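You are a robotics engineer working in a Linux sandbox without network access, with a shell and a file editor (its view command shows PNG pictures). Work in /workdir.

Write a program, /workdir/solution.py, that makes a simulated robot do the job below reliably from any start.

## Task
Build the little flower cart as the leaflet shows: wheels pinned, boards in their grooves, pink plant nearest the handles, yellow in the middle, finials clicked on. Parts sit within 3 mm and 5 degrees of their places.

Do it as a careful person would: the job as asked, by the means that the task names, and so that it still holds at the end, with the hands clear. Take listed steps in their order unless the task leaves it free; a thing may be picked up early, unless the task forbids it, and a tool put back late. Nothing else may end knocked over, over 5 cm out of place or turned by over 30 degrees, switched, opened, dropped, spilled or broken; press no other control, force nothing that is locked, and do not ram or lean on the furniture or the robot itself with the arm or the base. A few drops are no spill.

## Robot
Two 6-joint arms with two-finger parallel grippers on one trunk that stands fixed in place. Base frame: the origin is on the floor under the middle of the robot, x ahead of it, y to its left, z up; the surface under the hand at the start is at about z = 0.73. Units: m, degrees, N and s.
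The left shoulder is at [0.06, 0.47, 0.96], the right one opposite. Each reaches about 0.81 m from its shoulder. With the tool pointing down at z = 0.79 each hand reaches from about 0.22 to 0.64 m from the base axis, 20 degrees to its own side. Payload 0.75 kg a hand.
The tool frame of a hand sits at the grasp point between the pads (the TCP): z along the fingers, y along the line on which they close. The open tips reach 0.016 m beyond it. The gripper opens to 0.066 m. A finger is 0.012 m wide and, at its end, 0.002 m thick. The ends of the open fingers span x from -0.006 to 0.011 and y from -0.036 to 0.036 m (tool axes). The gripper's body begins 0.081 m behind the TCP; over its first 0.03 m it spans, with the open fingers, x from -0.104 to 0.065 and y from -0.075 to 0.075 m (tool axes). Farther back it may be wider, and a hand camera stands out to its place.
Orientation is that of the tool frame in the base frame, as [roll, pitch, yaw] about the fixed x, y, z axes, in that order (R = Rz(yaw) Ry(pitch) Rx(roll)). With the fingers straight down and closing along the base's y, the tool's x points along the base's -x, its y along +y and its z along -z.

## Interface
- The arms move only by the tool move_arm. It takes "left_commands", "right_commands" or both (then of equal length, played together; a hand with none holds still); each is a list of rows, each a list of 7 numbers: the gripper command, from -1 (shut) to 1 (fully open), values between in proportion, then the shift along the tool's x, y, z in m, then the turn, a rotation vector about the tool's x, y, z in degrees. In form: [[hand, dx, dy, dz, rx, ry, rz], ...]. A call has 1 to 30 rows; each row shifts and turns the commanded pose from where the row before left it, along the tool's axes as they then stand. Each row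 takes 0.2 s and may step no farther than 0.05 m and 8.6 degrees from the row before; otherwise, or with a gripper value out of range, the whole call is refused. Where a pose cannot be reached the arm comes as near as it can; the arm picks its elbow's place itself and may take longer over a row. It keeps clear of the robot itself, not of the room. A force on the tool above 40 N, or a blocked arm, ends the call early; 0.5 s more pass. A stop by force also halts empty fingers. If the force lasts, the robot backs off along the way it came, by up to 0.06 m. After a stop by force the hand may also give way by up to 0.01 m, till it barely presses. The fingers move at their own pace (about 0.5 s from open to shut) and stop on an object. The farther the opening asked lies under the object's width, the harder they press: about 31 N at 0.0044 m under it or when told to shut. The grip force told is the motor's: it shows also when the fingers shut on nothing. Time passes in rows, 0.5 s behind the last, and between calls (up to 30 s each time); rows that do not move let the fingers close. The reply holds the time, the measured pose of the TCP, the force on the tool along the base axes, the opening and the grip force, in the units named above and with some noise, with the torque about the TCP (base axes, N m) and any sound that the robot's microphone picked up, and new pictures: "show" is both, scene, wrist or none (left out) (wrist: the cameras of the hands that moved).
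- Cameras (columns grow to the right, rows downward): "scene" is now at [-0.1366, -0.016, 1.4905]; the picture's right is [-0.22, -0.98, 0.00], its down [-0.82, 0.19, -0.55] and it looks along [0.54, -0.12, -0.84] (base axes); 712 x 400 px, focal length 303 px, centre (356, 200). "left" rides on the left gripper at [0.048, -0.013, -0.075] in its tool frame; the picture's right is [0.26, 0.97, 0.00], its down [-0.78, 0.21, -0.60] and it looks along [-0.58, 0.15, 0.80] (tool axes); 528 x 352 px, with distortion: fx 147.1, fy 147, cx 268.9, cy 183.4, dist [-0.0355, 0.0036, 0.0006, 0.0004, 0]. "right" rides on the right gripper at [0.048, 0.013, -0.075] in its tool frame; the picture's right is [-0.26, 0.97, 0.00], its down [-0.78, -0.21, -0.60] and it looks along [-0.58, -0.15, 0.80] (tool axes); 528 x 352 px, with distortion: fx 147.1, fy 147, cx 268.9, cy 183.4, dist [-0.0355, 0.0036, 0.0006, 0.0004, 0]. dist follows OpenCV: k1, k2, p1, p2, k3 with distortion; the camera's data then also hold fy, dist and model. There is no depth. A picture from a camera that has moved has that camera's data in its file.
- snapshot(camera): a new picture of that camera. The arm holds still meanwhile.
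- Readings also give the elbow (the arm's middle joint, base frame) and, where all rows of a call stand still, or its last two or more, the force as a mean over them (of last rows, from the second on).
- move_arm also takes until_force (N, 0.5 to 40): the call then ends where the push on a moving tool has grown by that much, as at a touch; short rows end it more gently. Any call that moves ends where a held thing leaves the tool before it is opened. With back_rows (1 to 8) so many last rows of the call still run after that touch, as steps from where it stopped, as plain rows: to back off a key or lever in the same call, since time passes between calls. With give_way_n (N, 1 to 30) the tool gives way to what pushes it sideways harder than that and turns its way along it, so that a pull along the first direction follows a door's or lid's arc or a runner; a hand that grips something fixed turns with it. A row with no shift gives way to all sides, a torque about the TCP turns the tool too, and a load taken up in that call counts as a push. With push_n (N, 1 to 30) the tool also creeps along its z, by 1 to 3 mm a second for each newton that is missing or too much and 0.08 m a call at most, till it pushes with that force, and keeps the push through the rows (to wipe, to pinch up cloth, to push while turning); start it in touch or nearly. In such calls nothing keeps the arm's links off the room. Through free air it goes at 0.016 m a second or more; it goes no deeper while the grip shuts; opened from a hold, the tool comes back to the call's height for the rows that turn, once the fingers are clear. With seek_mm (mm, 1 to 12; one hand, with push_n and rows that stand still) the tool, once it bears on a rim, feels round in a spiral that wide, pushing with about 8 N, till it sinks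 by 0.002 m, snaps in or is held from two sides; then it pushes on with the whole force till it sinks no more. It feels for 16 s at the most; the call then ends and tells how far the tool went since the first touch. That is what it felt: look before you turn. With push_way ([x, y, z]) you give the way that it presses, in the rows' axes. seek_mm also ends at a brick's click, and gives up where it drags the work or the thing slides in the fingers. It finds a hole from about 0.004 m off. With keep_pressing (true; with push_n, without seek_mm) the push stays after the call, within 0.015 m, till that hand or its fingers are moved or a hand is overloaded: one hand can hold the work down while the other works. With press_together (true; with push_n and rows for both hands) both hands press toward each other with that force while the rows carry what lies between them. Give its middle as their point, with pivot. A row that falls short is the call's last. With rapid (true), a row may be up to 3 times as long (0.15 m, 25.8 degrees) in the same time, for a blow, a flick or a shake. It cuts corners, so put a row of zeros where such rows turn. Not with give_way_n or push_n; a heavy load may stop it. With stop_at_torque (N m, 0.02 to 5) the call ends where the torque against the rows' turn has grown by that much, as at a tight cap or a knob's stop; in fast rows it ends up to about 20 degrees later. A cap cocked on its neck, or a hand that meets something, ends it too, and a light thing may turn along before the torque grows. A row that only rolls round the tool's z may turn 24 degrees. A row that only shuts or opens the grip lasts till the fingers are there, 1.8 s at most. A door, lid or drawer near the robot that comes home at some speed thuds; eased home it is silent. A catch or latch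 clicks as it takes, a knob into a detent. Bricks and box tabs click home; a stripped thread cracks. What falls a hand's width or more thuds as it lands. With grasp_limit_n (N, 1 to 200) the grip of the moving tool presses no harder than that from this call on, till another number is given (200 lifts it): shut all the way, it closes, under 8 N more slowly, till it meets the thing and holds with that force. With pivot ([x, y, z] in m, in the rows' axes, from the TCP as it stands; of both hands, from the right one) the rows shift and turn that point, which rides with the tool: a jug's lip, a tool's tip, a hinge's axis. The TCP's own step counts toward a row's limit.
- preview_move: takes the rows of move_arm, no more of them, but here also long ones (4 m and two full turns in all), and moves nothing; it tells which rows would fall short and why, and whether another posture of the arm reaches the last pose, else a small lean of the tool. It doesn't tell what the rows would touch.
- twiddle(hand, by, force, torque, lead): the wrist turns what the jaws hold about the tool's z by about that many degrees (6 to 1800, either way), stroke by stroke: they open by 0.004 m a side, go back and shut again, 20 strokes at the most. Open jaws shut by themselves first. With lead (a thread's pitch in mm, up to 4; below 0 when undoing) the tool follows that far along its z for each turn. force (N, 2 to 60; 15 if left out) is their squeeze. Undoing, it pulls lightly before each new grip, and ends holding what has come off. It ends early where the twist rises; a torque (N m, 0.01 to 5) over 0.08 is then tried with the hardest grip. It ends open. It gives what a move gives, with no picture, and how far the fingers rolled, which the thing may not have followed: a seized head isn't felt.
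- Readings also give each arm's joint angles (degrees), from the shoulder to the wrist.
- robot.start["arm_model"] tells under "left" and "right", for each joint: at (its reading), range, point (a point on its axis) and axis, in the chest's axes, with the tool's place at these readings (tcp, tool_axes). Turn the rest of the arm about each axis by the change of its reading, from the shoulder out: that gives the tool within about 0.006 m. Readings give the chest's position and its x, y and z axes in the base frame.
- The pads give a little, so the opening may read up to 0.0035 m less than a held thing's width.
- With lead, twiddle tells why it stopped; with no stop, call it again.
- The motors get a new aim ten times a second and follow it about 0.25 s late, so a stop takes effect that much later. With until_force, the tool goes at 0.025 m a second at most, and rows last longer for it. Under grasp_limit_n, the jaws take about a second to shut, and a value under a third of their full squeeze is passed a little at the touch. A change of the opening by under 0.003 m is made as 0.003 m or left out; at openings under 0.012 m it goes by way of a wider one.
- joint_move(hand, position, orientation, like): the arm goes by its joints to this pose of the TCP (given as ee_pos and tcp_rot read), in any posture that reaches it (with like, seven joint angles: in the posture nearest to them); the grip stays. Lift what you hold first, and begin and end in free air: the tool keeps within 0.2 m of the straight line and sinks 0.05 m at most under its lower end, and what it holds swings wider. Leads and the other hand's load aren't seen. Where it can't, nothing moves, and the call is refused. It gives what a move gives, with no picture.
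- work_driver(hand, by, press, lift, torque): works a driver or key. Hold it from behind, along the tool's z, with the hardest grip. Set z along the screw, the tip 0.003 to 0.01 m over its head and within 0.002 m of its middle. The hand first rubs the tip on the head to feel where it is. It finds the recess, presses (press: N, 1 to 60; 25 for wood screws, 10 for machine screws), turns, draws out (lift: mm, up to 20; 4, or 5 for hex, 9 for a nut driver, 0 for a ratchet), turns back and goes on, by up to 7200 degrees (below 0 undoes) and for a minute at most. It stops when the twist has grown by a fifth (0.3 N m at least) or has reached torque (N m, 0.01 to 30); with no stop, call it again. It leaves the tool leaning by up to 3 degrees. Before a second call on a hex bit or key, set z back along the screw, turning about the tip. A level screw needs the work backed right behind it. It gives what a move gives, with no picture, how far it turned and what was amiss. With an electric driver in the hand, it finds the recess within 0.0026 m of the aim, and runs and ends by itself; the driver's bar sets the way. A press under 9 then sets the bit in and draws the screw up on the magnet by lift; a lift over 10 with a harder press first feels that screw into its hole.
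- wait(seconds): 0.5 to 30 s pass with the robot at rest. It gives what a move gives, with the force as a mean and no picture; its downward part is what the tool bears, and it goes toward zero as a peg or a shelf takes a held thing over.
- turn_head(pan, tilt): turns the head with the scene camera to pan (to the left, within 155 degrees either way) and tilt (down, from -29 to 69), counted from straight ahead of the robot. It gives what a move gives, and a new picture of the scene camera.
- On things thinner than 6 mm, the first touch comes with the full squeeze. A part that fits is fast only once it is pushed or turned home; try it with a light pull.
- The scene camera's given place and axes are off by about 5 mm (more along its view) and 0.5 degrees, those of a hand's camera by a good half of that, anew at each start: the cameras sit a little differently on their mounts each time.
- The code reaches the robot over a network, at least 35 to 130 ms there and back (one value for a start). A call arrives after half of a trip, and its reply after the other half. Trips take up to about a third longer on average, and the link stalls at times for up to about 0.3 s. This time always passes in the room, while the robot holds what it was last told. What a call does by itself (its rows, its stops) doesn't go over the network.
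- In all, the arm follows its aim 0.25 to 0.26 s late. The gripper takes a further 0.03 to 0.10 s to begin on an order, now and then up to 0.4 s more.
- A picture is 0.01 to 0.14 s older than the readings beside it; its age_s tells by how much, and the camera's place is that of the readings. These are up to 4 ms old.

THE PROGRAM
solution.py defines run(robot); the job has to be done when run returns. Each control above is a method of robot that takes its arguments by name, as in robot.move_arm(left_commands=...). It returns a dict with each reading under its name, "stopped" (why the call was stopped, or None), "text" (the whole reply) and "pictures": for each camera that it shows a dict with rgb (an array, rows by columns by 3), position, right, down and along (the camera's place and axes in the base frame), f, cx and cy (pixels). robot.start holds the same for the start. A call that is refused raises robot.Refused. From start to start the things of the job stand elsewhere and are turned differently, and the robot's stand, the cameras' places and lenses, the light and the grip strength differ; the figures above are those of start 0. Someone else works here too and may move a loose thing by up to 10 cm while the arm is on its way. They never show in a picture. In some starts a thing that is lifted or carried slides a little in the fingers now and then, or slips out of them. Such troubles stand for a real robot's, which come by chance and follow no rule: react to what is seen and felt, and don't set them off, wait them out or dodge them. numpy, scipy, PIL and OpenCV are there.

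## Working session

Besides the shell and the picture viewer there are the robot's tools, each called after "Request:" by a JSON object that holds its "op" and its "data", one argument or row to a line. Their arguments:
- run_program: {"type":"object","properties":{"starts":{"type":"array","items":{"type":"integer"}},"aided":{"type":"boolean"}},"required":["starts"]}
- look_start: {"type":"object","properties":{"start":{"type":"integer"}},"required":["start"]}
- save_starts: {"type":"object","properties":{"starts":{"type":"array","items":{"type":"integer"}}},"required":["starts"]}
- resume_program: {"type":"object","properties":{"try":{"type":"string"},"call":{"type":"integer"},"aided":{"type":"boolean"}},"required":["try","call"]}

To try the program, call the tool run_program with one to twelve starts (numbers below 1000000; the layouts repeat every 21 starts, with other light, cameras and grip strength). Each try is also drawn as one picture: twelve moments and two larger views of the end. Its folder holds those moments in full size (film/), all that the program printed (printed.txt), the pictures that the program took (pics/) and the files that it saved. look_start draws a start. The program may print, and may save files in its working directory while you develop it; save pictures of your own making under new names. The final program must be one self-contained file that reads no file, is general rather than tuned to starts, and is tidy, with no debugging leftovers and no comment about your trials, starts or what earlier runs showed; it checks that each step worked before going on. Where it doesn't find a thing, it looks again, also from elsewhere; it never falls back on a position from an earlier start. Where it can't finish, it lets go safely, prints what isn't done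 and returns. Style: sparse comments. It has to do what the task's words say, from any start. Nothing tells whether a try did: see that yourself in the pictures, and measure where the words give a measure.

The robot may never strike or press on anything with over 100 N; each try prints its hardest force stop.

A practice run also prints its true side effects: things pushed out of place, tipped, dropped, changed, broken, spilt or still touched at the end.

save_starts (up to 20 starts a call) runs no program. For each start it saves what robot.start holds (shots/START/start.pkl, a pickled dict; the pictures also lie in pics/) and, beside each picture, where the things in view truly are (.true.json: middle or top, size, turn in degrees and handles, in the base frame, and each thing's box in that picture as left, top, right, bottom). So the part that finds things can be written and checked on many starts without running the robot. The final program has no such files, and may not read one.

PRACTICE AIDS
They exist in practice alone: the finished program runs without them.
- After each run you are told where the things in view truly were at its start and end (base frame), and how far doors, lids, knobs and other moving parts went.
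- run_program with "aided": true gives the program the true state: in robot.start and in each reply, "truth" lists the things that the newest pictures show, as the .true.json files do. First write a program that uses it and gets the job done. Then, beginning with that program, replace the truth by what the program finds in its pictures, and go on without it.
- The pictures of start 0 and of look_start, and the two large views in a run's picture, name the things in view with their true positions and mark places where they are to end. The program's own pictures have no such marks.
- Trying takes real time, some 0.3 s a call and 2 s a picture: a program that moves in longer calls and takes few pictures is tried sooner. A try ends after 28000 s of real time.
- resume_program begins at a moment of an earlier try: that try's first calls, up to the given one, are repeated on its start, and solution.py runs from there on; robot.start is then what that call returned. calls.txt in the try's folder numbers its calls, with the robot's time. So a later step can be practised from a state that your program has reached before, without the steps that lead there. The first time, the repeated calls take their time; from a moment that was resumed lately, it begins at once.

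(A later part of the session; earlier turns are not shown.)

```bash
cd /workdir && cat dev/60_eyes.py dev/70_job.py
```

```text
# ---------------------------------------------------------------- finding and watching the parts

ON_TABLE = sigmas((10, 10, 0.1), (0.05, 0.05, 5))
RACKED = {'wheel rack': [(name, (x, y, z), R) for y in (-30, 30) for name, x, z, R in
                         (('wheel', -45, 52, rx(90)), ('pole', 65, 6, UPRIGHT), ('linch pin', 15, 27, UPRIGHT))],
          'board rack': [(name, (0, y, 25), UPRIGHT) for name, y in (('side board', -50), ('side board', 0), ('tail board', 50))]}


class Part(Thing):
    def __init__(self, world, name, kind=None):
        self.kind, self.inspected = kind or KINDS[name], False
        super().__init__(world, name, self.kind.shape)

    def middle(self):
        return put(self.pose(), self.shape.centre)

    def lift(self):
        """The shift that takes it out of its rack or off the table."""
        return EZ * (0.02 + (self.parent.shape.high[2] + TABLE - put(self.pose(), self.shape.hull)[:, 2].min() if self.parent else 0))


class Eyes:
    def __init__(self, robot):
        self.robot, self.world = robot, World()
        world = self.world
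        self.arms = [Arm(world, robot, side) for side in ('left', 'right')]
        self.head = Thing(world, 'scene')
        Thing(world, 'plinth', PLINTH, T=pose((0, 0, TABLE)))
        self.leaflet = Thing(world, 'leaflet', LEAFLET, T=pose((0.76, 0.1, TABLE)))
        self.racks = [Part(world, name, Kind(shape, KINDS['pole'].grasps, [UPRIGHT], [(UPRIGHT, 360)], []))
                      for name, shape in (('wheel rack', WHEEL_RACK), ('board rack', BOARD_RACK))]
        self.parts = [Part(world, name) for name in ('canopy', 'chassis', *(c + ' plant' for c in PLANTS), 'finial', 'finial')]
        self.cart = self.parts[1]
        for rack in self.racks:
            for name, place, R in RACKED[rack.name]:
                self.parts.append(Part(world, name))
                self.parts[-1].set(rack, pose(np.multiply(place, MM), R), sigmas((0.7, 0.7, 0.3), 1))

    def other(self, arm):
        return self.arms[arm is self.arms[0]]

    def loose(self):
        return [p for p in self.racks + self.parts if p.parent is None]

    def go(self, arm, posture, more=()):
        load = arm.load and (arm.load.shape, arm.load.T)
        way = None if posture is None else Room(arm, more=more).route(posture, hand_beads(arm.gap, load))
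        if way is None:
            raise Trouble(f'no free way for the {arm.side} arm')
        arm.follow(way)

    def park(self, arm, more=()):
        posture = arm.reach(pose(arm.shoulder * (1, 1.17, 1) + (0.24, 0, 0.09), ry(180)))
        if abs(posture - arm.posture()).max() > 5:
            self.go(arm, posture, more)

    def sight(self, arm=None):
        camera = arm.camera if arm else self.head
        if arm:
            reply = self.robot.wait(seconds=0.5)
            for each in self.arms:
                each.read(reply)
        view = View(self.robot.snapshot(camera=camera.name)['pictures'][camera.name])
        if camera.T is None:
            camera.set(None, view.told, sigmas(5, 0.5))
        return Sight(self.world, camera, view)

    def look(self, arm, count=2):
        """A picture from a hand, with the camera's place set right by the fingers and the large things in it."""
        sight = self.sight(arm)
        for finger in () if arm.load else arm.fingers:
            sight.fit(finger)
        marks = [(sight.trace(p)[0].seen, i, p) for i, p in enumerate(self.loose()) if p.found() and p.shape.radius > 0.09]
        sight.anchors = [p for seen, _, p in sorted(marks, reverse=True)[:count] if seen > 15 and sight.fit(p).good]
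        return sight

    def find(self, part, sight, near=None):
        """Searches a picture for a part on the table."""
        riders = [(p.shape, p.T) for p in self.parts if p.parent is part]
        part.parent, part.T, part.inspected = None, None, False
        found = Search(sight).find([(part.shape, pose())] + riders, part.kind.rests, near)
        for quality, T in found[:2]:
            trials = []
            for U in (T, T @ pose(R=rz(180)))[:1 + (part is self.cart)]:
                part.set(None, U, ON_TABLE)
                trials.append((sight.trace(part)[0].run(1000).score, U))
            part.set(None, max(trials, key=lambda trial: trial[0])[1], ON_TABLE)
            if part.shape.radius < 0.05:
                part.loosen(sigmas(0, (0, 0, 15)))
            if (sight.fit(part).good or sight.camera is self.head) and sight.presence(part) + quality > 0.25:
                part.inspected = sight.camera is not self.head
                return True
        part.T = None
        return False

    def overview(self):
        """Checks from the head that the loose things are where they were, and searches for the others."""
        for arm in self.arms:
            self.park(arm)
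        sight = self.sight()
        for part in self.loose():
            if part.found() and sight.presence(part) < -0.1:
                part.T = None
        for part in self.loose():
            if not part.found():
                self.find(part, sight)
        return sight

    def views(self, arm, target, near, far, room, cost):
        """Postures with a free view of a point: the best for each of eight sides."""
        tools, ways, distance = viewpoints(arm, target, near, far)
        cost = cost(ways) + arm.strain(tools) * 0.4 + distance / 0.03
        sides, balls, found = np.arctan2(ways[:, 1], ways[:, 0]) // (np.pi / 4), hand_beads(arm.gap), []
        for side in np.unique(sides):
            k = np.flatnonzero((sides == side) & (cost < np.inf))
            for i in k[np.argsort(cost[k])][:25]:
                free = cast(room.bodies, target - ways[i] * distance[i], ways[i:i + 1])[0][0] > distance[i] - 0.03
                if free and room.clearance([arm.postures(tools[i])], balls) > 0.018:
                    found.append((cost[i], arm.postures(tools[i])))
                    break
        return sorted(found, key=lambda view: view[0])

    def peer(self, point, arms=None, near=0.14, far=0.3):
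        """A look at a point from above, with the hand that gets there best."""
        views = [(cost, i, posture) for i, arm in enumerate(self.arms) if arm in (arms or self.arms) and not arm.load
                 for cost, posture in self.views(arm, point, near, far, Room(arm, alone=True), lambda ways: 6 * ways[:, 2])]
        if not views:
            raise Trouble('no hand gets a view')
        _, i, posture = min(views, key=lambda view: view[0])
        self.park(self.arms[1 - i])
        self.go(self.arms[i], posture)
        return self.look(self.arms[i], 4)

    def foresee(self, arm, posture, part):
        """The doubt about the part's tips against the cart that a picture from this posture would leave."""
        world, kept = self.world, (arm.q, arm.drift, self.world.P.copy(), None)
        arm.stands_at(chain(arm.shoulder, posture - arm.offsets)[2])
        for thing in self.cart, part:
            fit, J, noise = Sight(world, arm.camera, arm.view).trace(thing)
            world.correct(J, noise, np.zeros(12), fit.foreseen())
        doubt = self.doubt(part)
        arm.q, arm.drift, world.P, arm.known = kept
        return doubt

    def doubt(self, part):
        T, spread = part.pose(), part.doubt(self.cart)
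        return np.sqrt(np.mean([np.trace(M @ spread @ M.T) for M in (carried(T, pose(p))[:3] for p in put(T, part.kind.tips))]))

    def watch(self, arm, part, sweep):
        """Brings the free hand to where its camera tells most about the other hand's load."""
        other = self.other(arm)
        moving = [(t.shape, shifted(t.pose(), by)) for t in (part, arm.palm, *arm.fingers) for by in sweep]
        target = put(part.pose(), part.kind.tips).mean(0) + sweep[0] / 3
        views = self.views(other, target, 0.1, 0.26, Room(other, more=moving), lambda ways: -2 * ways[:, 2])
        for _, _, posture in sorted((self.foresee(other, q, part) / 0.0001 + cost / 6, i, q) for i, (cost, q) in enumerate(views)):
            try:
                return self.go(other, posture)
            except Halted:
                raise
            except Trouble:
                continue

    def survey(self):
        slab = [(Shape([box(UNKNOWN, (200, 900), (-600, 600), (730, 900))]), pose())]
        for arm in self.arms:
            self.park(arm, slab)
        self.robot.turn_head(pan=0, tilt=42)
        self.leaflet.T = None
        sight = self.overview()
        found = Search(sight).find([(Shape([box(WHITE, (0, 3), (-210, 210), (0, 60))]), pose()), (LEAFLET, pose())], [(UPRIGHT, 1)])
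        found = [T for _, T in found if T[0, 3] > 0.68] + [pose((0.75, 0.1, TABLE))]
        self.leaflet.set(None, found[0], sigmas((15, 25, 0.1), (0.05, 2, 2)))
        sight.fit(self.leaflet)
        for arm, rack in zip(self.arms, self.racks[::-1]):
            for thing, near in ((self.cart, 0.24), (rack, 0.2), (rack, 0.14)):
                if thing.found():
                    sight = self.peer(thing.middle(), [arm], near)
                    for part in sight.anchors:
                        part.inspected = True
                    for part in self.parts:
                        if part.found() and part.shape.radius < 0.09 and sight.trace(part)[0].seen > 8 and sight.fit(part).good:
                            part.inspected |= part.name != 'finial' and sight.presence(part) > 0.2

    def inspect(self, part):
        """Makes sure of a part from close by; searches the table if it is not there."""
        if part.inspected and part.found():
            return
        if part.parent:
            self.inspect(part.parent)
            part.loosen(sigmas(1.5, 2))
            sight = self.peer(part.middle())
            part.inspected = sight.fit(part).good and sight.presence(part) > 0.1
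            if part.inspected:
                return
            part.parent = part.T = None
        for attempt in range(3):
            if not part.found():
                self.overview()
            if part.found():
                place = part.middle()
                if self.find(part, self.peer(place, near=0.13 + part.shape.radius * 0.6), place):
                    return
        for y, x in itertools.product((-0.15, -0.33, 0.05, 0.25, 0.45), (0.33, 0.5, 0.66)):
            if self.find(part, self.peer(np.array([x, y, TABLE]), near=0.2)):
                return
        raise Trouble(f'the {part.name} is not to be seen')


# ---------------------------------------------------------------- the job

class Job(Eyes):
    def __init__(self, robot):
        super().__init__(robot)
        self.slots, self.station = leaflet_steps(), None

    def source(self, part):
        return InHand(part.parent) if part.parent in self.arms else Site(part, part.pose(), part.lift(), True)

    def zone(self, T):
        """The room that the cart and the work on it take up."""
        return Shape([box(UNKNOWN, (-168, 128), (-62, 62), (0, 100)), box(UNKNOWN, (-10, 90), (-130, 130), (0, 100))]), T

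    def spots(self, part, keep_free, count):
        """Bare places on the table that are easy to reach, with their costs."""
        points = np.c_[lattice(np.arange(0.25, 0.58, 0.02), np.arange(-0.4, 0.5, 0.02)), np.full(17 * 45, TABLE + 0.01)]
        bodies = Room(self.arms[0], [part], keep_free, True).bodies
        room = np.min([shape.distance(put(inv(T), points)) for shape, T in bodies], 0) - part.shape.radius
        cost = (np.hypot(points[:, 0] - 0.33, abs(points[:, 1]) - 0.25) / 0.12) ** 2 + (np.minimum(room - 0.04, 0) / 0.02) ** 2
        cost[room < 0.005] = np.inf
        spots = []
        while len(spots) < count and cost.min() < np.inf:
            spots.append((cost.min(), points[cost.argmin()] * (1, 1, 0)))
            cost[np.linalg.norm(points - points[cost.argmin()], axis=1) < 0.07] = np.inf
        return spots

    def resting_sites(self, part, keep_free, count):
        rests = part.kind.rests[:1] if 'plant' in part.name else part.kind.rests
        return [(cost, Site(part, T, EZ * 0.025), Site(part, T, EZ * 0.02, True))
                for cost, spot in self.spots(part, keep_free, count) for R, period in rests for yaw in range(0, period, 20)
                for T in [shifted(resting(part.shape, rz(yaw) @ R), spot)]]

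    def slot_site(self, part, slot):
        cart = self.cart.pose()
        return Site(part, cart @ slot.T, cart[:3, :3] @ slot.out * (slot.depth + slot.clear))

    def take(self, move):
        arm, part, grasp = move.arm, move.part, move.grasp
        part.T = part.T @ move.turns[0]

        def aim(back):
            return part.pose() @ grasp.T @ pose((0, 0, -back))

        self.park(self.other(arm))
        self.go(arm, arm.reach(aim(BACK + 0.01)) if arm.reach(aim(BACK + 0.01)) is not None else arm.reach(aim(BACK)))
        arm.jaws(grasp.opening)
        for back in (0.018, 0):
            (part.parent or part).loosen(ON_TABLE / 8)
            sight = self.look(arm)
            if not (part in sight.anchors or sight.fit(part).good) or sight.presence(part) < 0:
                part.inspected = (part.parent or part).inspected = False
                raise Trouble(f'the {part.name} is not where it was')
            arm.glide(aim(back))
        arm.jaws(0)
        holder, out = part.parent, move.source.out
        if not -0.0045 < arm.gap - grasp.width < 0.003 + abs(grasp.skew) * 0.0003:
            self.let_go(arm, grasp)
            part.inspected = False
            raise Trouble(f'missed the {part.name}')
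        d = offset(pose(PAD), inv(arm.pose()) @ aim(0) @ pose(PAD)) * (1, 0, 1, 0, 1, 0)
        part.set(arm, nudged(pose(PAD), d) @ pose(-PAD) @ inv(grasp.held), sigmas((1, 0.3, 0.8), (1.5, 3, 1.5)), PAD)
        arm.load, arm.grasp = part, grasp
        arm.servo.weigh(0.2 + 10 * part.shape.radius)
        if holder:
            holder.loosen(ON_TABLE / 5)
        arm.glide(shifted(arm.pose(), out), 0.008, holder is None)

    def let_go(self, arm, grasp):
        arm.load = None
        arm.servo.weigh(0.02)
        arm.jaws(grasp.opening)
        arm.glide(arm.pose() @ pose((0, 0, -BACK)))

    def set_down(self, arm, goal):
        part = arm.load
        self.look(arm).fit(part)
        for height in (0.005, -0.001):
            arm.glide(shifted(goal, EZ * height) @ inv(part.T), 0.008, height > 0)
        part.set(None, shifted(goal, (part.pose() - goal)[:3, 3] * (1, 1, 0)), ON_TABLE / 3)
        self.let_go(arm, arm.grasp)
        self.look(arm).fit(part)

    def carry(self, move):
        if move.arm.load is None:
            self.take(move)
        goal = move.target.T @ move.turns[1]
        self.go(move.arm, move.arm.reach(shifted(goal, move.target.out) @ inv(move.part.T)))
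        return goal

    def way_to(self, station):
        d = offset(self.cart.pose(), station)
        return [nudged(self.cart.pose(), d * k) for k in np.linspace(0, 1, 3 + int(abs(d[5]) * 8 + np.linalg.norm(d[:3]) * 40))]

    def choose_station(self):
        """Where both hands can work on the cart, and to which it can be brought past the racks and the canopy."""
        fixed = [(p.shape, p.pose()) for p in self.racks + self.parts if p.found() and (p.parent or p.shape.radius > 0.09) and p is not self.cart]
        outline, zone, best = skin(CHASSIS, 0.03, 0), skin(self.zone(None)[0], 0.03, 0), (np.inf, None)
        for x, y, yaw in itertools.product((0.35, 0.365, 0.38), np.arange(-4, 5) / 100, (-90, -80, -100, -70, -110, 90, 80, 100)):
            cost = ((x - 0.35) / 0.02) ** 2 + (y / 0.03) ** 2 + (wrap(yaw - 90, 180) / 12) ** 2 + 3 * (yaw > 0)
            T = pose((x, y, TABLE), rz(yaw))
            cost += abs(offset(self.cart.pose(), T)[5])
            if cost < best[0]:
                points = np.concatenate([put(U, outline[:, :3]) for U in self.way_to(T)[1:]] + [put(T, zone[:, :3])])
                best = min(best, (cost + (max(0.012 - gap_to(fixed, points, np.zeros(len(points))), 0) / 0.004) ** 2, T), key=lambda b: b[0])
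        return best[1]

    def bring_cart(self):
        """Sets aside what stands in the way and shifts the chassis, just above the table, to where it is built."""
        self.inspect(self.cart)
        self.station = self.choose_station()
        keep_free = [(CHASSIS, T) for T in self.way_to(self.station)] + [self.zone(self.station)]
        for part in self.loose():
            if part.found() and part.shape.radius < 0.09 and gap_to(keep_free, part.middle()[None], np.array([part.shape.radius])) < 0.005:
                self.inspect(part)
                source = self.source(part)
                move, = cheapest(self.arms, [(cost, [(source, site)]) for cost, site, _ in self.resting_sites(part, keep_free, 10)])
                self.set_down(move.arm, self.carry(move))
        lift = EZ * 0.005
        move, = cheapest(self.arms, [(0, [(Site(self.cart, self.cart.pose(), lift, True), Site(self.cart, self.station, lift))])])
        self.take(move)
        move.arm.glide(shifted(self.station, lift) @ inv(self.cart.T), 0.02)
        self.set_down(move.arm, self.station)

    def plan(self, slot):
        parts = [p for p in self.parts if p.name == slot.name and p.parent is not self.cart]
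        parts = [p for p in parts if p.parent in self.arms] or parts
        for part in parts:
            self.inspect(part)
        routes = []
        for part in parts:
            source, target = self.source(part), self.slot_site(part, slot)
            routes.append((0, [(source, target)]))
            if part.shape.radius < 0.03 or 'plant' in part.name:
                routes += [(4 + cost, [(source, down), (up, target)])
                           for cost, down, up in self.resting_sites(part, [self.zone(self.cart.pose())], 6)]
        return cheapest(self.arms, routes)

    def measure(self, arm):
        """Looks at the load and the cart with both hands' cameras."""
        self.cart.loosen(ON_TABLE / 10)
        for each in arm, self.other(arm):
            sight = self.sight(each)
            if sight.fit(self.cart).good:
                sight.fit(arm.load)

    def insert(self, arm, slot, spin):
        part, cart = arm.load, self.cart

        def out():
            return cart.pose()[:3, :3] @ slot.out

        def aim(height):
            return shifted(cart.pose() @ slot.T @ spin, out() * height) @ inv(part.T)

        def state():
            miss = arm.miss(aim(0), put(part.T, part.kind.tips))
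            height = -miss @ out()
            return height.mean(), np.linalg.norm(miss + height[:, None] * out(), axis=1).max()

        cart.loosen(ON_TABLE / 10)
        self.look(arm).fit(part)
        self.watch(arm, part, [-out() * (slot.depth + slot.clear), -out() * slot.clear])
        self.measure(arm)
        for attempt in range(20):
            arm.glide(aim(slot.depth + 0.005))
            if attempt % 3 == 0:
                self.measure(arm)
            for height in (0.003, 0.0012):
                arm.glide(aim(slot.depth + height))
            if state()[1] > 0.0005:
                continue
            arm.glide(aim(slot.depth - 0.0035), free=False)
            if state()[0] < slot.depth - 0.002:
                break
        else:
            raise Trouble(f'the {part.name} does not go in')
        arm.glide(aim(-0.001), 0.005, False)
        part.loosen(sigmas(1, 1.5), PAD)
        self.measure(arm)
        part.set(cart, slot.T @ spin, sigmas(1, 1.5))
        slot.part = part
        self.let_go(arm, arm.grasp)
        cart.loosen(ON_TABLE / 5)
        for each in arm, self.other(arm):
            self.look(each).fit(part)

    def fill(self, slot):
        while slot.part is None:
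            move, *more = self.plan(slot)
            goal = self.carry(move)
            if more:
                self.set_down(move.arm, goal)
            else:
                self.insert(move.arm, slot, move.turns[1])

    def recover(self):
        """Takes the hands away from the work and finds out how things stand."""
        for arm in self.arms:
            if arm.load and arm.gap < arm.grasp.width - 0.005:
                arm.load.parent = arm.load.T = arm.load = None
                arm.servo.weigh(0.02)
            back = arm.pose() @ pose((0, 0, -0.03))
            if not arm.load and arm.pose()[2, 3] < TABLE + 0.26 and arm.reach(back) is not None:
                arm.glide(back)
        self.overview()

    def persist(self, step):
        for attempt in range(7):
            try:
                if attempt:
                    self.recover()
                return step()
            except Trouble as trouble:
                print('trouble:', trouble)
        raise Trouble('it keeps going wrong')

    def steps(self):
        return [self.survey, self.bring_cart] + [functools.partial(self.fill, slot) for slot in self.slots]


def run(robot):
    job = Job(robot)
    for step in job.steps():
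        step()
```

```bash
cd /workdir && cat dev/wrap.py dev/build.py dev/lib.py dev/ed.py dev/ov.py; ls runs | tail -20; cat layouts.txt | head -60
```

```text
# ======================================================================== development only
import pickle, time, os, sys, traceback, glob
from PIL import Image
class Spy:
    Refused = Exception
    def __init__(s, robot, n=0): s.robot, s.n, s.start, s.t, s.Refused, s.truth = robot, n, robot.start, 0, robot.Refused, {}
    def __getattr__(s, name):
        if name.startswith('__'): raise AttributeError(name)
        def call(**k):
            s.n += 1; r = getattr(s.robot, name)(**k); s.t = r.get('time', s.t)
            if r.get('stopped'): note('STOP', r['stopped'])
            snd = [l for l in r.get('text', '').split('\n') if 'sound' in l.lower() or 'heard' in l.lower() or 'microphone' in l.lower()]
            if snd: note('SOUND', snd)
            return r
        return call
    def __getstate__(s): return {'n': s.n}
SPY = None; T0 = time.process_time()
def note(*a): print('#%d %.0fs' % (SPY.n, SPY.t), *a, file=LOGF, flush=True)
def show(T): return '[%.1f %.1f %.1f | %.1f %.1f %.1f]' % (*T[:3, 3] * 1000, *Rotation.from_matrix(T[:3, :3]).as_euler('xyz', degrees=True))
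def mm(v): return np.array2string(np.asarray(v) * 1000, precision=1, suppress_small=True, separator=',').replace(' ', '').replace('\n', '')
def traced(cls, name, after):
    f = getattr(cls, name)
    def g(self, *a, **k):
        r = f(self, *a, **k); after(r, self, *a, **k); return r
    setattr(cls, name, g)
def before(cls, name, pre):
    f = getattr(cls, name)
    def g(self, *a, **k):
        pre(self, *a, **k); return f(self, *a, **k)
    setattr(cls, name, g)
CUR = {'sight': None}
def flush():
    s = CUR['sight']; CUR['sight'] = None
    if s is None: return
    print('  @%d %s:' % (s.n, s.camera.name), ' '.join(s.lines), file=LOGF, flush=True)
    sc = 2; im = cv2.resize(s.view.rgb.clip(0, 255).astype(np.uint8), None, fx=sc, fy=sc, interpolation=cv2.INTER_CUBIC)
    for uv, nn, res in s.Es:
        for k, (p, n) in enumerate(zip(uv, nn)):
            t = np.array([n[1], -n[0]]) * 0.5; a = ((p + 0.5 - t) * sc - 0.5) * 16; b = ((p + 0.5 + t) * sc - 0.5) * 16
            col = (0, 255, 255) if res is None else ((0, 255, 0) if abs(res[k]) < 0.5 else (255, 255, 0) if abs(res[k]) < 1.0 else (255, 0, 255))
            cv2.line(im, tuple(int(x) for x in a), tuple(int(x) for x in b), col, 1, cv2.LINE_AA, 4)
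    Image.fromarray(im[::-1, ::-1] if s.camera.name != 'scene' else im).save('o%04d.jpg' % s.n, quality=88)
def new_sight(r, self, arm=None):
    flush(); r.n, r.lines, r.Es = SPY.n, [], []; CUR['sight'] = r
    if SAVE_STATES: pickle.dump(pack(self), open('s%04d.pkl' % SPY.n, 'wb'))
def on_fit(f, s, thing):
    s.lines.append('%s%s %.2f/%.0f' % ('' if f.good else '!', thing.name.split()[0][:6], f.match, f.seen) + ('' if thing.name == 'finger' else '~%.1f' % (1000 * np.linalg.norm(f.y[6:9] - (carried(f.cam, f.bodies[f.wanted][1]) @ f.y[:6])[:3]))))
    if f.seen > 2: s.Es.append((f.pixels(f.y)[0], f.edges.normal, np.where(f.like > 0.04, f.miss, 9) if f.good else None))
traced(Eyes, 'sight', new_sight); traced(Sight, 'fit', on_fit)
traced(Sight, 'presence', lambda r, s, t: s.lines.append('(%s %.2f)' % (t.name.split()[0][:6], r)) if hasattr(s, 'lines') else 0)
before(Job, 'recover', lambda s: (flush(), note('RECOVER', LASTT[0])))
LASTT = ['']
def _t(s, m): Exception.__init__(s, m); LASTT[0] = m
Trouble.__init__ = _t
traced(Eyes, 'find', lambda r, s, part, *a, **k: note('find', part.name, r and show(part.pose())))
before(Job, 'take', lambda s, m: (flush(), note('TAKE', m.part.name, m.arm.side, 'cost %.1f g%d skew %d' % (m.cost, m.g, m.grasp.skew), show(m.part.pose()), 'tilt %.0f %.0f' % tuple(angle(x.tools[m.g, t][:3, 2], -EZ) for x, t in zip((m.source, m.target), m.picks)))))
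traced(Arm, 'jaws', lambda r, a, gap, **k: note('gap %.1f' % (a.gap * 1000)) if gap == 0 else 0)
traced(Arm, 'glide', lambda r, a, T, *x, **k: note('glide', a.side[0], 'miss', mm(a.miss(T, PAD)), 'F', np.round(a.reply[a.side + '_ft_force']).astype(int).tolist()) if VERBOSE else 0)
traced(Job, 'measure', lambda r, s, arm, *a: (flush(), note('measure', show(inv(s.cart.pose()) @ arm.load.pose()), 'tips', mm(put(inv(s.cart.pose()) @ arm.load.pose(), arm.load.kind.tips)), 'doubt %.2f' % (s.doubt(arm.load) * 1000))))
class Pack(pickle.Pickler):
    def persistent_id(s, o): return NAMES.get(id(o))
class Unpack(pickle.Unpickler):
    def persistent_load(s, k): return SHARED[k] if k != 'robot' else SPY
SHARED = {k: v for k, v in list(globals().items()) if isinstance(v, (Shape, type)) and getattr(v, '__module__', __name__) == Shape.__module__}
SHARED.update({'F%d' % i: v for i, v in enumerate(FINGERS)}); SHARED.update({'P' + k: v for k, v in PLANTS.items()}); SHARED.update({'K' + k: v for k, v in KINDS.items()})
SHARED.update({'G%s%d' % (k, i): g for k, v in KINDS.items() for i, g in enumerate(v.grasps)})
NAMES = {id(v): k for k, v in SHARED.items()}
def pack(job):
    import io
    def enc(o):
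        if id(o) in NAMES: return ('@', NAMES[id(o)])
        if o is SPY: return ('@', 'robot')
        if isinstance(o, View): return ('@', 'view', o.f, o.c, o.dist, o.size)
        if isinstance(o, Kind): return ('@', 'none')
        if type(o).__name__ in SHARED and not isinstance(o, type):
            if id(o) not in objs:
                objs[id(o)] = None; objs[id(o)] = (type(o).__name__, {k: enc(v) for k, v in vars(o).items() if k not in ('reply',)})
            return ('@', 'obj', id(o))
        if isinstance(o, list): return [enc(x) for x in o]
        if isinstance(o, dict): return {k: enc(v) for k, v in o.items()}
        return o
    objs = {}; root = enc(job); return root, objs
def unpack(data):
    root, objs = data; made = {k: object.__new__(SHARED[v[0]]) for k, v in objs.items()}
    def dec(o):
        if isinstance(o, tuple) and len(o) > 1 and isinstance(o[0], str) and o[0] == '@':
            if o[1] == 'obj': return made[o[2]]
            if o[1] == 'view': v = object.__new__(View); v.f, v.c, v.dist, v.size = o[2:]; return v
            return SPY if o[1] == 'robot' else None if o[1] == 'none' else SHARED[o[1]]
        if isinstance(o, list): return [dec(x) for x in o]
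        if isinstance(o, dict): return {k: dec(v) for k, v in o.items()}
        return o
    for k, v in objs.items(): made[k].__dict__.update(dec(v[1]))
    for o in made.values():
        if type(o).__name__ == 'Part' and o.kind is None: o.kind = Kind(o.shape, KINDS['pole'].grasps, [UPRIGHT], [(UPRIGHT, 360)], [])
    return dec(root)
def run(robot):
    global SPY, LOGF
    LOGF = open('log.txt', 'w'); SPY = Spy(robot, RESUME[0] if RESUME else 0); first = 0
    if RESUME:
        job, first = unpack(RESUME[2]), RESUME[1]
        if HOOK: HOOK(job)
    else: job = Job(SPY)
    try:
        for i, step in enumerate(job.steps()):
            if i < first: continue
            if i > LAST: break
            flush(); note('STEP', i, 'cpu %.0f' % (time.process_time() - T0)); pickle.dump((SPY.n, i, pack(job)), open('ck%02d.pkl' % i, 'wb'))
            step() if not hasattr(job, 'persist') else job.persist(step)
        else: i += 1
        pickle.dump((SPY.n, i, pack(job)), open('ck%02d.pkl' % i, 'wb'))
        flush(); note('END', i); print('ended at step', i)
    except Exception:
        flush(); note(traceback.format_exc()); print('failed in step', i, traceback.format_exc()[-300:])
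"""build.py [final] [last=N] [resume=RUN:STEP] [verbose=1] [hook=file] [states=1]"""
import sys,glob,pickle,base64,zlib
o=dict(a.split('=') if '=' in a else (a,1) for a in sys.argv[1:])
src=''.join(open(f).read() for f in sorted(glob.glob('/workdir/dev/[0-9][0-9]_*.py')))
if 'final' not in o:
    src+=open('/workdir/dev/wrap.py').read()+'\nLAST=%s; VERBOSE=%s; SAVE_STATES=%s; RESUME=HOOK=None\n'%(o.get('last',99),o.get('verbose',0),o.get('states',0))
    if 'resume' in o:
        r,s=o['resume'].split(':'); f=glob.glob(f'/workdir/runs/{r}*/ck{int(s):02d}.pkl')[0]; b=open(f,'rb').read()
        print(f,'call',pickle.loads(b)[0]); src+='import base64,zlib\nRESUME=pickle.loads(zlib.decompress(base64.b64decode(%r)))\n'%base64.b64encode(zlib.compress(b))
    if 'hook' in o: src+=open(o['hook']).read()
compile(src,'solution.py','exec'); open('/workdir/solution.py','w').write(src)
import sys, json, glob, pickle, time
from PIL import Image
SRC=sorted(glob.glob('/workdir/dev/[0-9][0-9]_*.py'))
for f in SRC: exec(compile(open(f).read(),f,'exec'))
def load(path):
    d=json.load(open(path[:-4]+'.json')); d['rgb']=np.array(Image.open(path).convert('RGB')); v=View(d); v.path=path; return v
def render(view,cam,bodies):
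    W,H=view.size; u,v=np.meshgrid(np.arange(W),np.arange(H)); rays=view.rays(np.stack([u,v],-1).reshape(-1,2))@cam[:3,:3].T
    out=[]
    for k in range(0,len(rays),20000):
        t,c,n,w=cast(bodies,cam[:3,3],rays[k:k+20000]); out.append(COLOURS[c]*(0.68+0.32*n[:,2:]+0.08*n[:,:1]))
    return np.concatenate(out).reshape(H,W,3).astype(np.uint8)
def overlay(view,Es,sc=3,crop=True,pad=15,flip=True):
    """Es: list of (uv, normal, residual or None)"""
    im=cv2.resize(view.rgb.clip(0,255).astype(np.uint8),None,fx=sc,fy=sc,interpolation=cv2.INTER_CUBIC)
    for uv,nn,res in Es:
        for k,(p,n) in enumerate(zip(uv,nn)):
            t=np.array([n[1],-n[0]])*0.6; a=((p+0.5-t)*sc-0.5)*16; b=((p+0.5+t)*sc-0.5)*16
            col=(0,255,255) if res is None else ((0,255,0) if abs(res[k])<0.5 else (255,255,0) if abs(res[k])<1.0 else (255,0,255))
            cv2.line(im,tuple(int(x) for x in a),tuple(int(x) for x in b),col,1,cv2.LINE_AA,4)
    uv=np.concatenate([e[0] for e in Es]) if Es else []
    if crop is True and len(uv):
        lo=np.maximum(uv.min(0)-pad,0).astype(int)*sc; hi=(uv.max(0)+pad).astype(int)*sc; im=im[lo[1]:hi[1],lo[0]:hi[0]]
    elif isinstance(crop,tuple): im=im[crop[1]*sc:crop[3]*sc,crop[0]*sc:crop[2]*sc]
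    return im[::-1,::-1] if view.size[0]==528 and flip else im
def fitE(f):
    if f.seen<=2: return (np.zeros((0,2)),np.zeros((0,2)),None)
    return (f.pixels(f.y)[0],f.edges.normal,np.where(f.like>0.04,f.miss,9) if getattr(f,'good',True) else None)
def sheet(ims,out,W=1900):
    rows=[[]]
    for i in ims:
        if rows[-1] and sum(j.shape[1] for j in rows[-1])+i.shape[1]>W: rows.append([])
        rows[-1].append(i)
    S=np.zeros((sum(max(j.shape[0] for j in r) for r in rows),max(sum(j.shape[1] for j in r) for r in rows),3),np.uint8); y=0
    for r in rows:
        x=0
        for j in r: S[y:y+j.shape[0],x:x+j.shape[1]]=j; x+=j.shape[1]
        y+=max(j.shape[0] for j in r)
    Image.fromarray(S).save(out)
def show(T): return '[%.4f %.4f %.4f | %.1f %.1f %.1f]'%(*T[:3,3],*Rotation.from_matrix(T[:3,:3]).as_euler('xyz',degrees=True))
def sub(f,a,b,n=1):
    f=f if '/' in f else __import__('glob').glob(f'/workdir/dev/{f}*.py')[0]
    s=open(f).read(); assert a in s,(f,a); assert n==0 or s.count(a)==1,(f,a,s.count(a)); open(f,'w').write(s.replace(a,b))
def cut(f,a,b,new):
    """replace from the start of a up to (not including) b"""
    f=f if '/' in f else __import__('glob').glob(f'/workdir/dev/{f}*.py')[0]
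    s=open(f).read(); assert s.count(a)==1,(f,a,s.count(a)); i=s.index(a); j=s.index(b,i+1) if b else len(s); open(f,'w').write(s[:i]+new+s[j:])
"""ov.py RUN n1 n2 ... [crop=x0,y0,x1,y1] [scale=s] [raw=1] -> pics/a.png"""
import sys,glob,numpy as np
from PIL import Image, ImageDraw
o=dict(a.split('=') for a in sys.argv[2:] if '=' in a); d=glob.glob('/workdir/runs/%s*'%sys.argv[1])[0]; ims=[]
for n in [a for a in sys.argv[2:] if '=' not in a]:
    if 'raw' in o:
        f=glob.glob(d+'/pics/%03d_*.png'%int(n))[0]; im=Image.open(f).convert('RGB'); im=im.resize((im.width*2,im.height*2),Image.BICUBIC)
        if 'scene' not in f: im=im.rotate(180)
    else: im=Image.open(d+'/o%04d.jpg'%int(n))
    if 'crop' in o: im=im.crop(tuple(map(int,o['crop'].split(','))))
    s=float(o.get('scale',1)); im=im.resize((int(im.width*s),int(im.height*s)),Image.BICUBIC); ImageDraw.Draw(im).text((4,4),n,fill=(255,255,0)); ims.append(im)
c=int(o.get('cols',2)); w,h=max(i.width for i in ims),max(i.height for i in ims); S=Image.new('RGB',(w*min(c,len(ims)),h*((len(ims)+c-1)//c)))
for k,i in enumerate(ims): S.paste(i,(k%c*w,k//c*h))
S.save('/workdir/pics/a.png')
008_start2
009_start2
010_start2
011_start0
011_start1
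011_start2
011_start3
011_start4
011_start5
011_start6
011_start7
011_start8
011_start9
012_start0
013_start0
014_start0
015_start1
015_start2
016_start1
017_start1
== 0 [0.3378, 0.1016, 0.9869] [0.3356, -0.249, 1.0252] [-12.8, 56.7] [-0.1366 -0.016   1.4905] 303.0 147.1 [-0.0003, 0.0, 0.96]
   ball finial [0.597, 0.479, 0.739] [0.018, 0.018, 0.024] -61.0 81 {}
   ball finial [0.607, 0.045, 0.739] [0.018, 0.018, 0.024] 159.0 81 {}
   board rack [0.473, 0.312, 0.739] [0.195, 0.13, 0.018] -87.0 0 {}
   canopy pole [0.557, -0.336, 0.813] [0.01, 0.01, 0.154] -88.0 0 {}
   canopy pole [0.617, -0.334, 0.813] [0.01, 0.01, 0.154] -88.0 0 {}
   cart chassis [0.443, 0.021, 0.777] [0.28, 0.184, 0.094] 89.0 0 {}
   cart wheel [0.552, -0.227, 0.782] [0.074, 0.074, 0.022] -88.0 90 {}
   cart wheel [0.612, -0.224, 0.782] [0.074, 0.074, 0.022] -88.0 90 {}
   pink potted plant [0.468, -0.198, 0.766] [0.046, 0.046, 0.072] -85.0 0 {}
   purple potted plant [0.361, -0.244, 0.766] [0.046, 0.046, 0.072] 62.0 0 {}
   side board [0.423, 0.309, 0.755] [0.172, 0.006, 0.038] -87.0 0 {}
   side board [0.473, 0.312, 0.755] [0.172, 0.006, 0.038] -87.0 0 {}
   striped canopy [0.625, 0.213, 0.754] [0.242, 0.11, 0.049] -93.0 0 {}
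   tail board [0.522, 0.315, 0.755] [0.076, 0.006, 0.038] -87.0 0 {}
   wheel rack [0.584, -0.27, 0.743] [0.18, 0.1, 0.027] -88.0 0 {}
   yellow potted plant [0.321, -0.331, 0.766] [0.046, 0.046, 0.072] -66.0 0 {}
== 1 [0.2772, 0.0816, 1.0755] [0.3086, -0.1713, 1.0828] [17.5, 61.5] [-0.1434  0.0201  1.4847] 252.8 147.1 [0.0001, -0.0002, 0.9602]
   ball finial [0.388, 0.384, 0.739] [0.018, 0.018, 0.024] 123.0 81 {}
   canopy pole [0.565, -0.308, 0.813] [0.01, 0.01, 0.154] -112.0 0 {}
   canopy pole [0.62, -0.331, 0.813] [0.01, 0.01, 0.154] -112.0 0 {}
   cart chassis [0.512, 0.028, 0.777] [0.28, 0.184, 0.094] -90.0 0 {}
   cart wheel [0.606, -0.206, 0.782] [0.074, 0.074, 0.022] -112.0 90 {}
   cart wheel [0.662, -0.229, 0.782] [0.074, 0.074, 0.022] -112.0 90 {}
   pink potted plant [0.362, -0.104, 0.766] [0.046, 0.046, 0.072] 44.0 0 {}
   purple potted plant [0.324, -0.193, 0.766] [0.046, 0.046, 0.072] -1.0 0 {}
   side board [0.473, 0.294, 0.755] [0.172, 0.006, 0.038] -88.0 0 {}
   side board [0.523, 0.296, 0.755] [0.172, 0.006, 0.038] -88.0 0 {}
   striped canopy [0.67, 0.185, 0.754] [0.242, 0.11, 0.049] -90.0 0 {}
   tail board [0.573, 0.298, 0.755] [0.076, 0.006, 0.038] -88.0 0 {}
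   yellow potted plant [0.32, -0.336, 0.766] [0.046, 0.046, 0.072] 90.0 0 {}
== 2 [0.2791, 0.0733, 1.0594] [0.3235, -0.1408, 1.0372] [17.5, 61.2] [-0.1432  0.0202  1.485 ] 240.7 147.1 [-0.0, 0.0, 0.9597]
   board rack [0.425, 0.353, 0.739] [0.195, 0.13, 0.018] -99.0 0 {}
   canopy pole [0.572, -0.358, 0.813] [0.01, 0.01, 0.154] -86.0 0 {}
   canopy pole [0.631, -0.354, 0.813] [0.01, 0.01, 0.154] -86.0 0 {}
   cart chassis [0.48, 0.059, 0.777] [0.28, 0.184, 0.094] -83.0 0 {}
   cart wheel [0.564, -0.249, 0.782] [0.074, 0.074, 0.022] -86.0 90 {}
   cart wheel [0.624, -0.245, 0.782] [0.074, 0.074, 0.022] -86.0 90 {}
   pink potted plant [0.411, -0.171, 0.766] [0.046, 0.046, 0.072] 176.0 0 {}
   purple potted plant [0.228, -0.233, 0.766] [0.046, 0.046, 0.072] -97.0 0 {}
   side board [0.376, 0.36, 0.755] [0.172, 0.006, 0.038] -99.0 0 {}
   side board [0.425, 0.353, 0.755] [0.172, 0.006, 0.038] -99.0 0 {}
   striped canopy [0.67, 0.185, 0.754] [0.242, 0.11, 0.049] -90.0 0 {}
   tail board [0.475, 0.346, 0.755] [0.076, 0.006, 0.038] -99.0 0 {}
   wheel rack [0.597, -0.292, 0.743] [0.18, 0.1, 0.027] -86.0 0 {}
   yellow potted plant [0.44, -0.373, 0.766] [0.046, 0.046, 0.072] 97.0 0 {}
== 3 [0.2727, 0.095, 1.0548] [0.3786, -0.174, 0.9877] [3.4, 51.0] [-0.1289  0.0047  1.498 ] 330.7 147.1 [-0.0001, 0.0001, 0.9598]
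   ball finial [0.506, 0.491, 0.739] [0.018, 0.018, 0.024] 143.0 81 {}
   ball finial [0.523, -0.013, 0.739] [0.018, 0.018, 0.024] 106.0 81 {}
   canopy pole [0.618, -0.177, 0.813] [0.01, 0.01, 0.154] -91.0 0 {}
   canopy pole [0.678, -0.178, 0.813] [0.01, 0.01, 0.154] -91.0 0 {}
   cart chassis [0.363, 0.062, 0.777] [0.28, 0.184, 0.094] 80.0 0 {}
   cart wheel [0.621, -0.067, 0.782] [0.074, 0.074, 0.022] -91.0 90 {}
   cart wheel [0.681, -0.068, 0.782] [0.074, 0.074, 0.022] -91.0 90 {}
   linch pin [0.515, -0.28, 0.736] [0.012, 0.012, 0.035] -179.0 90 {}
   linch pin [0.563, -0.173, 0.736] [0.012, 0.012, 0.035] -98.0 90 {}
   pink potted plant [0.474, -0.136, 0.766] [0.046, 0.046, 0.072] 13.0 0 {}
   purple potted plant [0.443, -0.217, 0.766] [0.046, 0.046, 0.072] -78.0 0 {}
   side board [0.346, 0.33, 0.755] [0.172, 0.006, 0.038] -82.0 0 {}
   side board [0.395, 0.337, 0.755] [0.172, 0.006, 0.038] -82.0 0 {}
```

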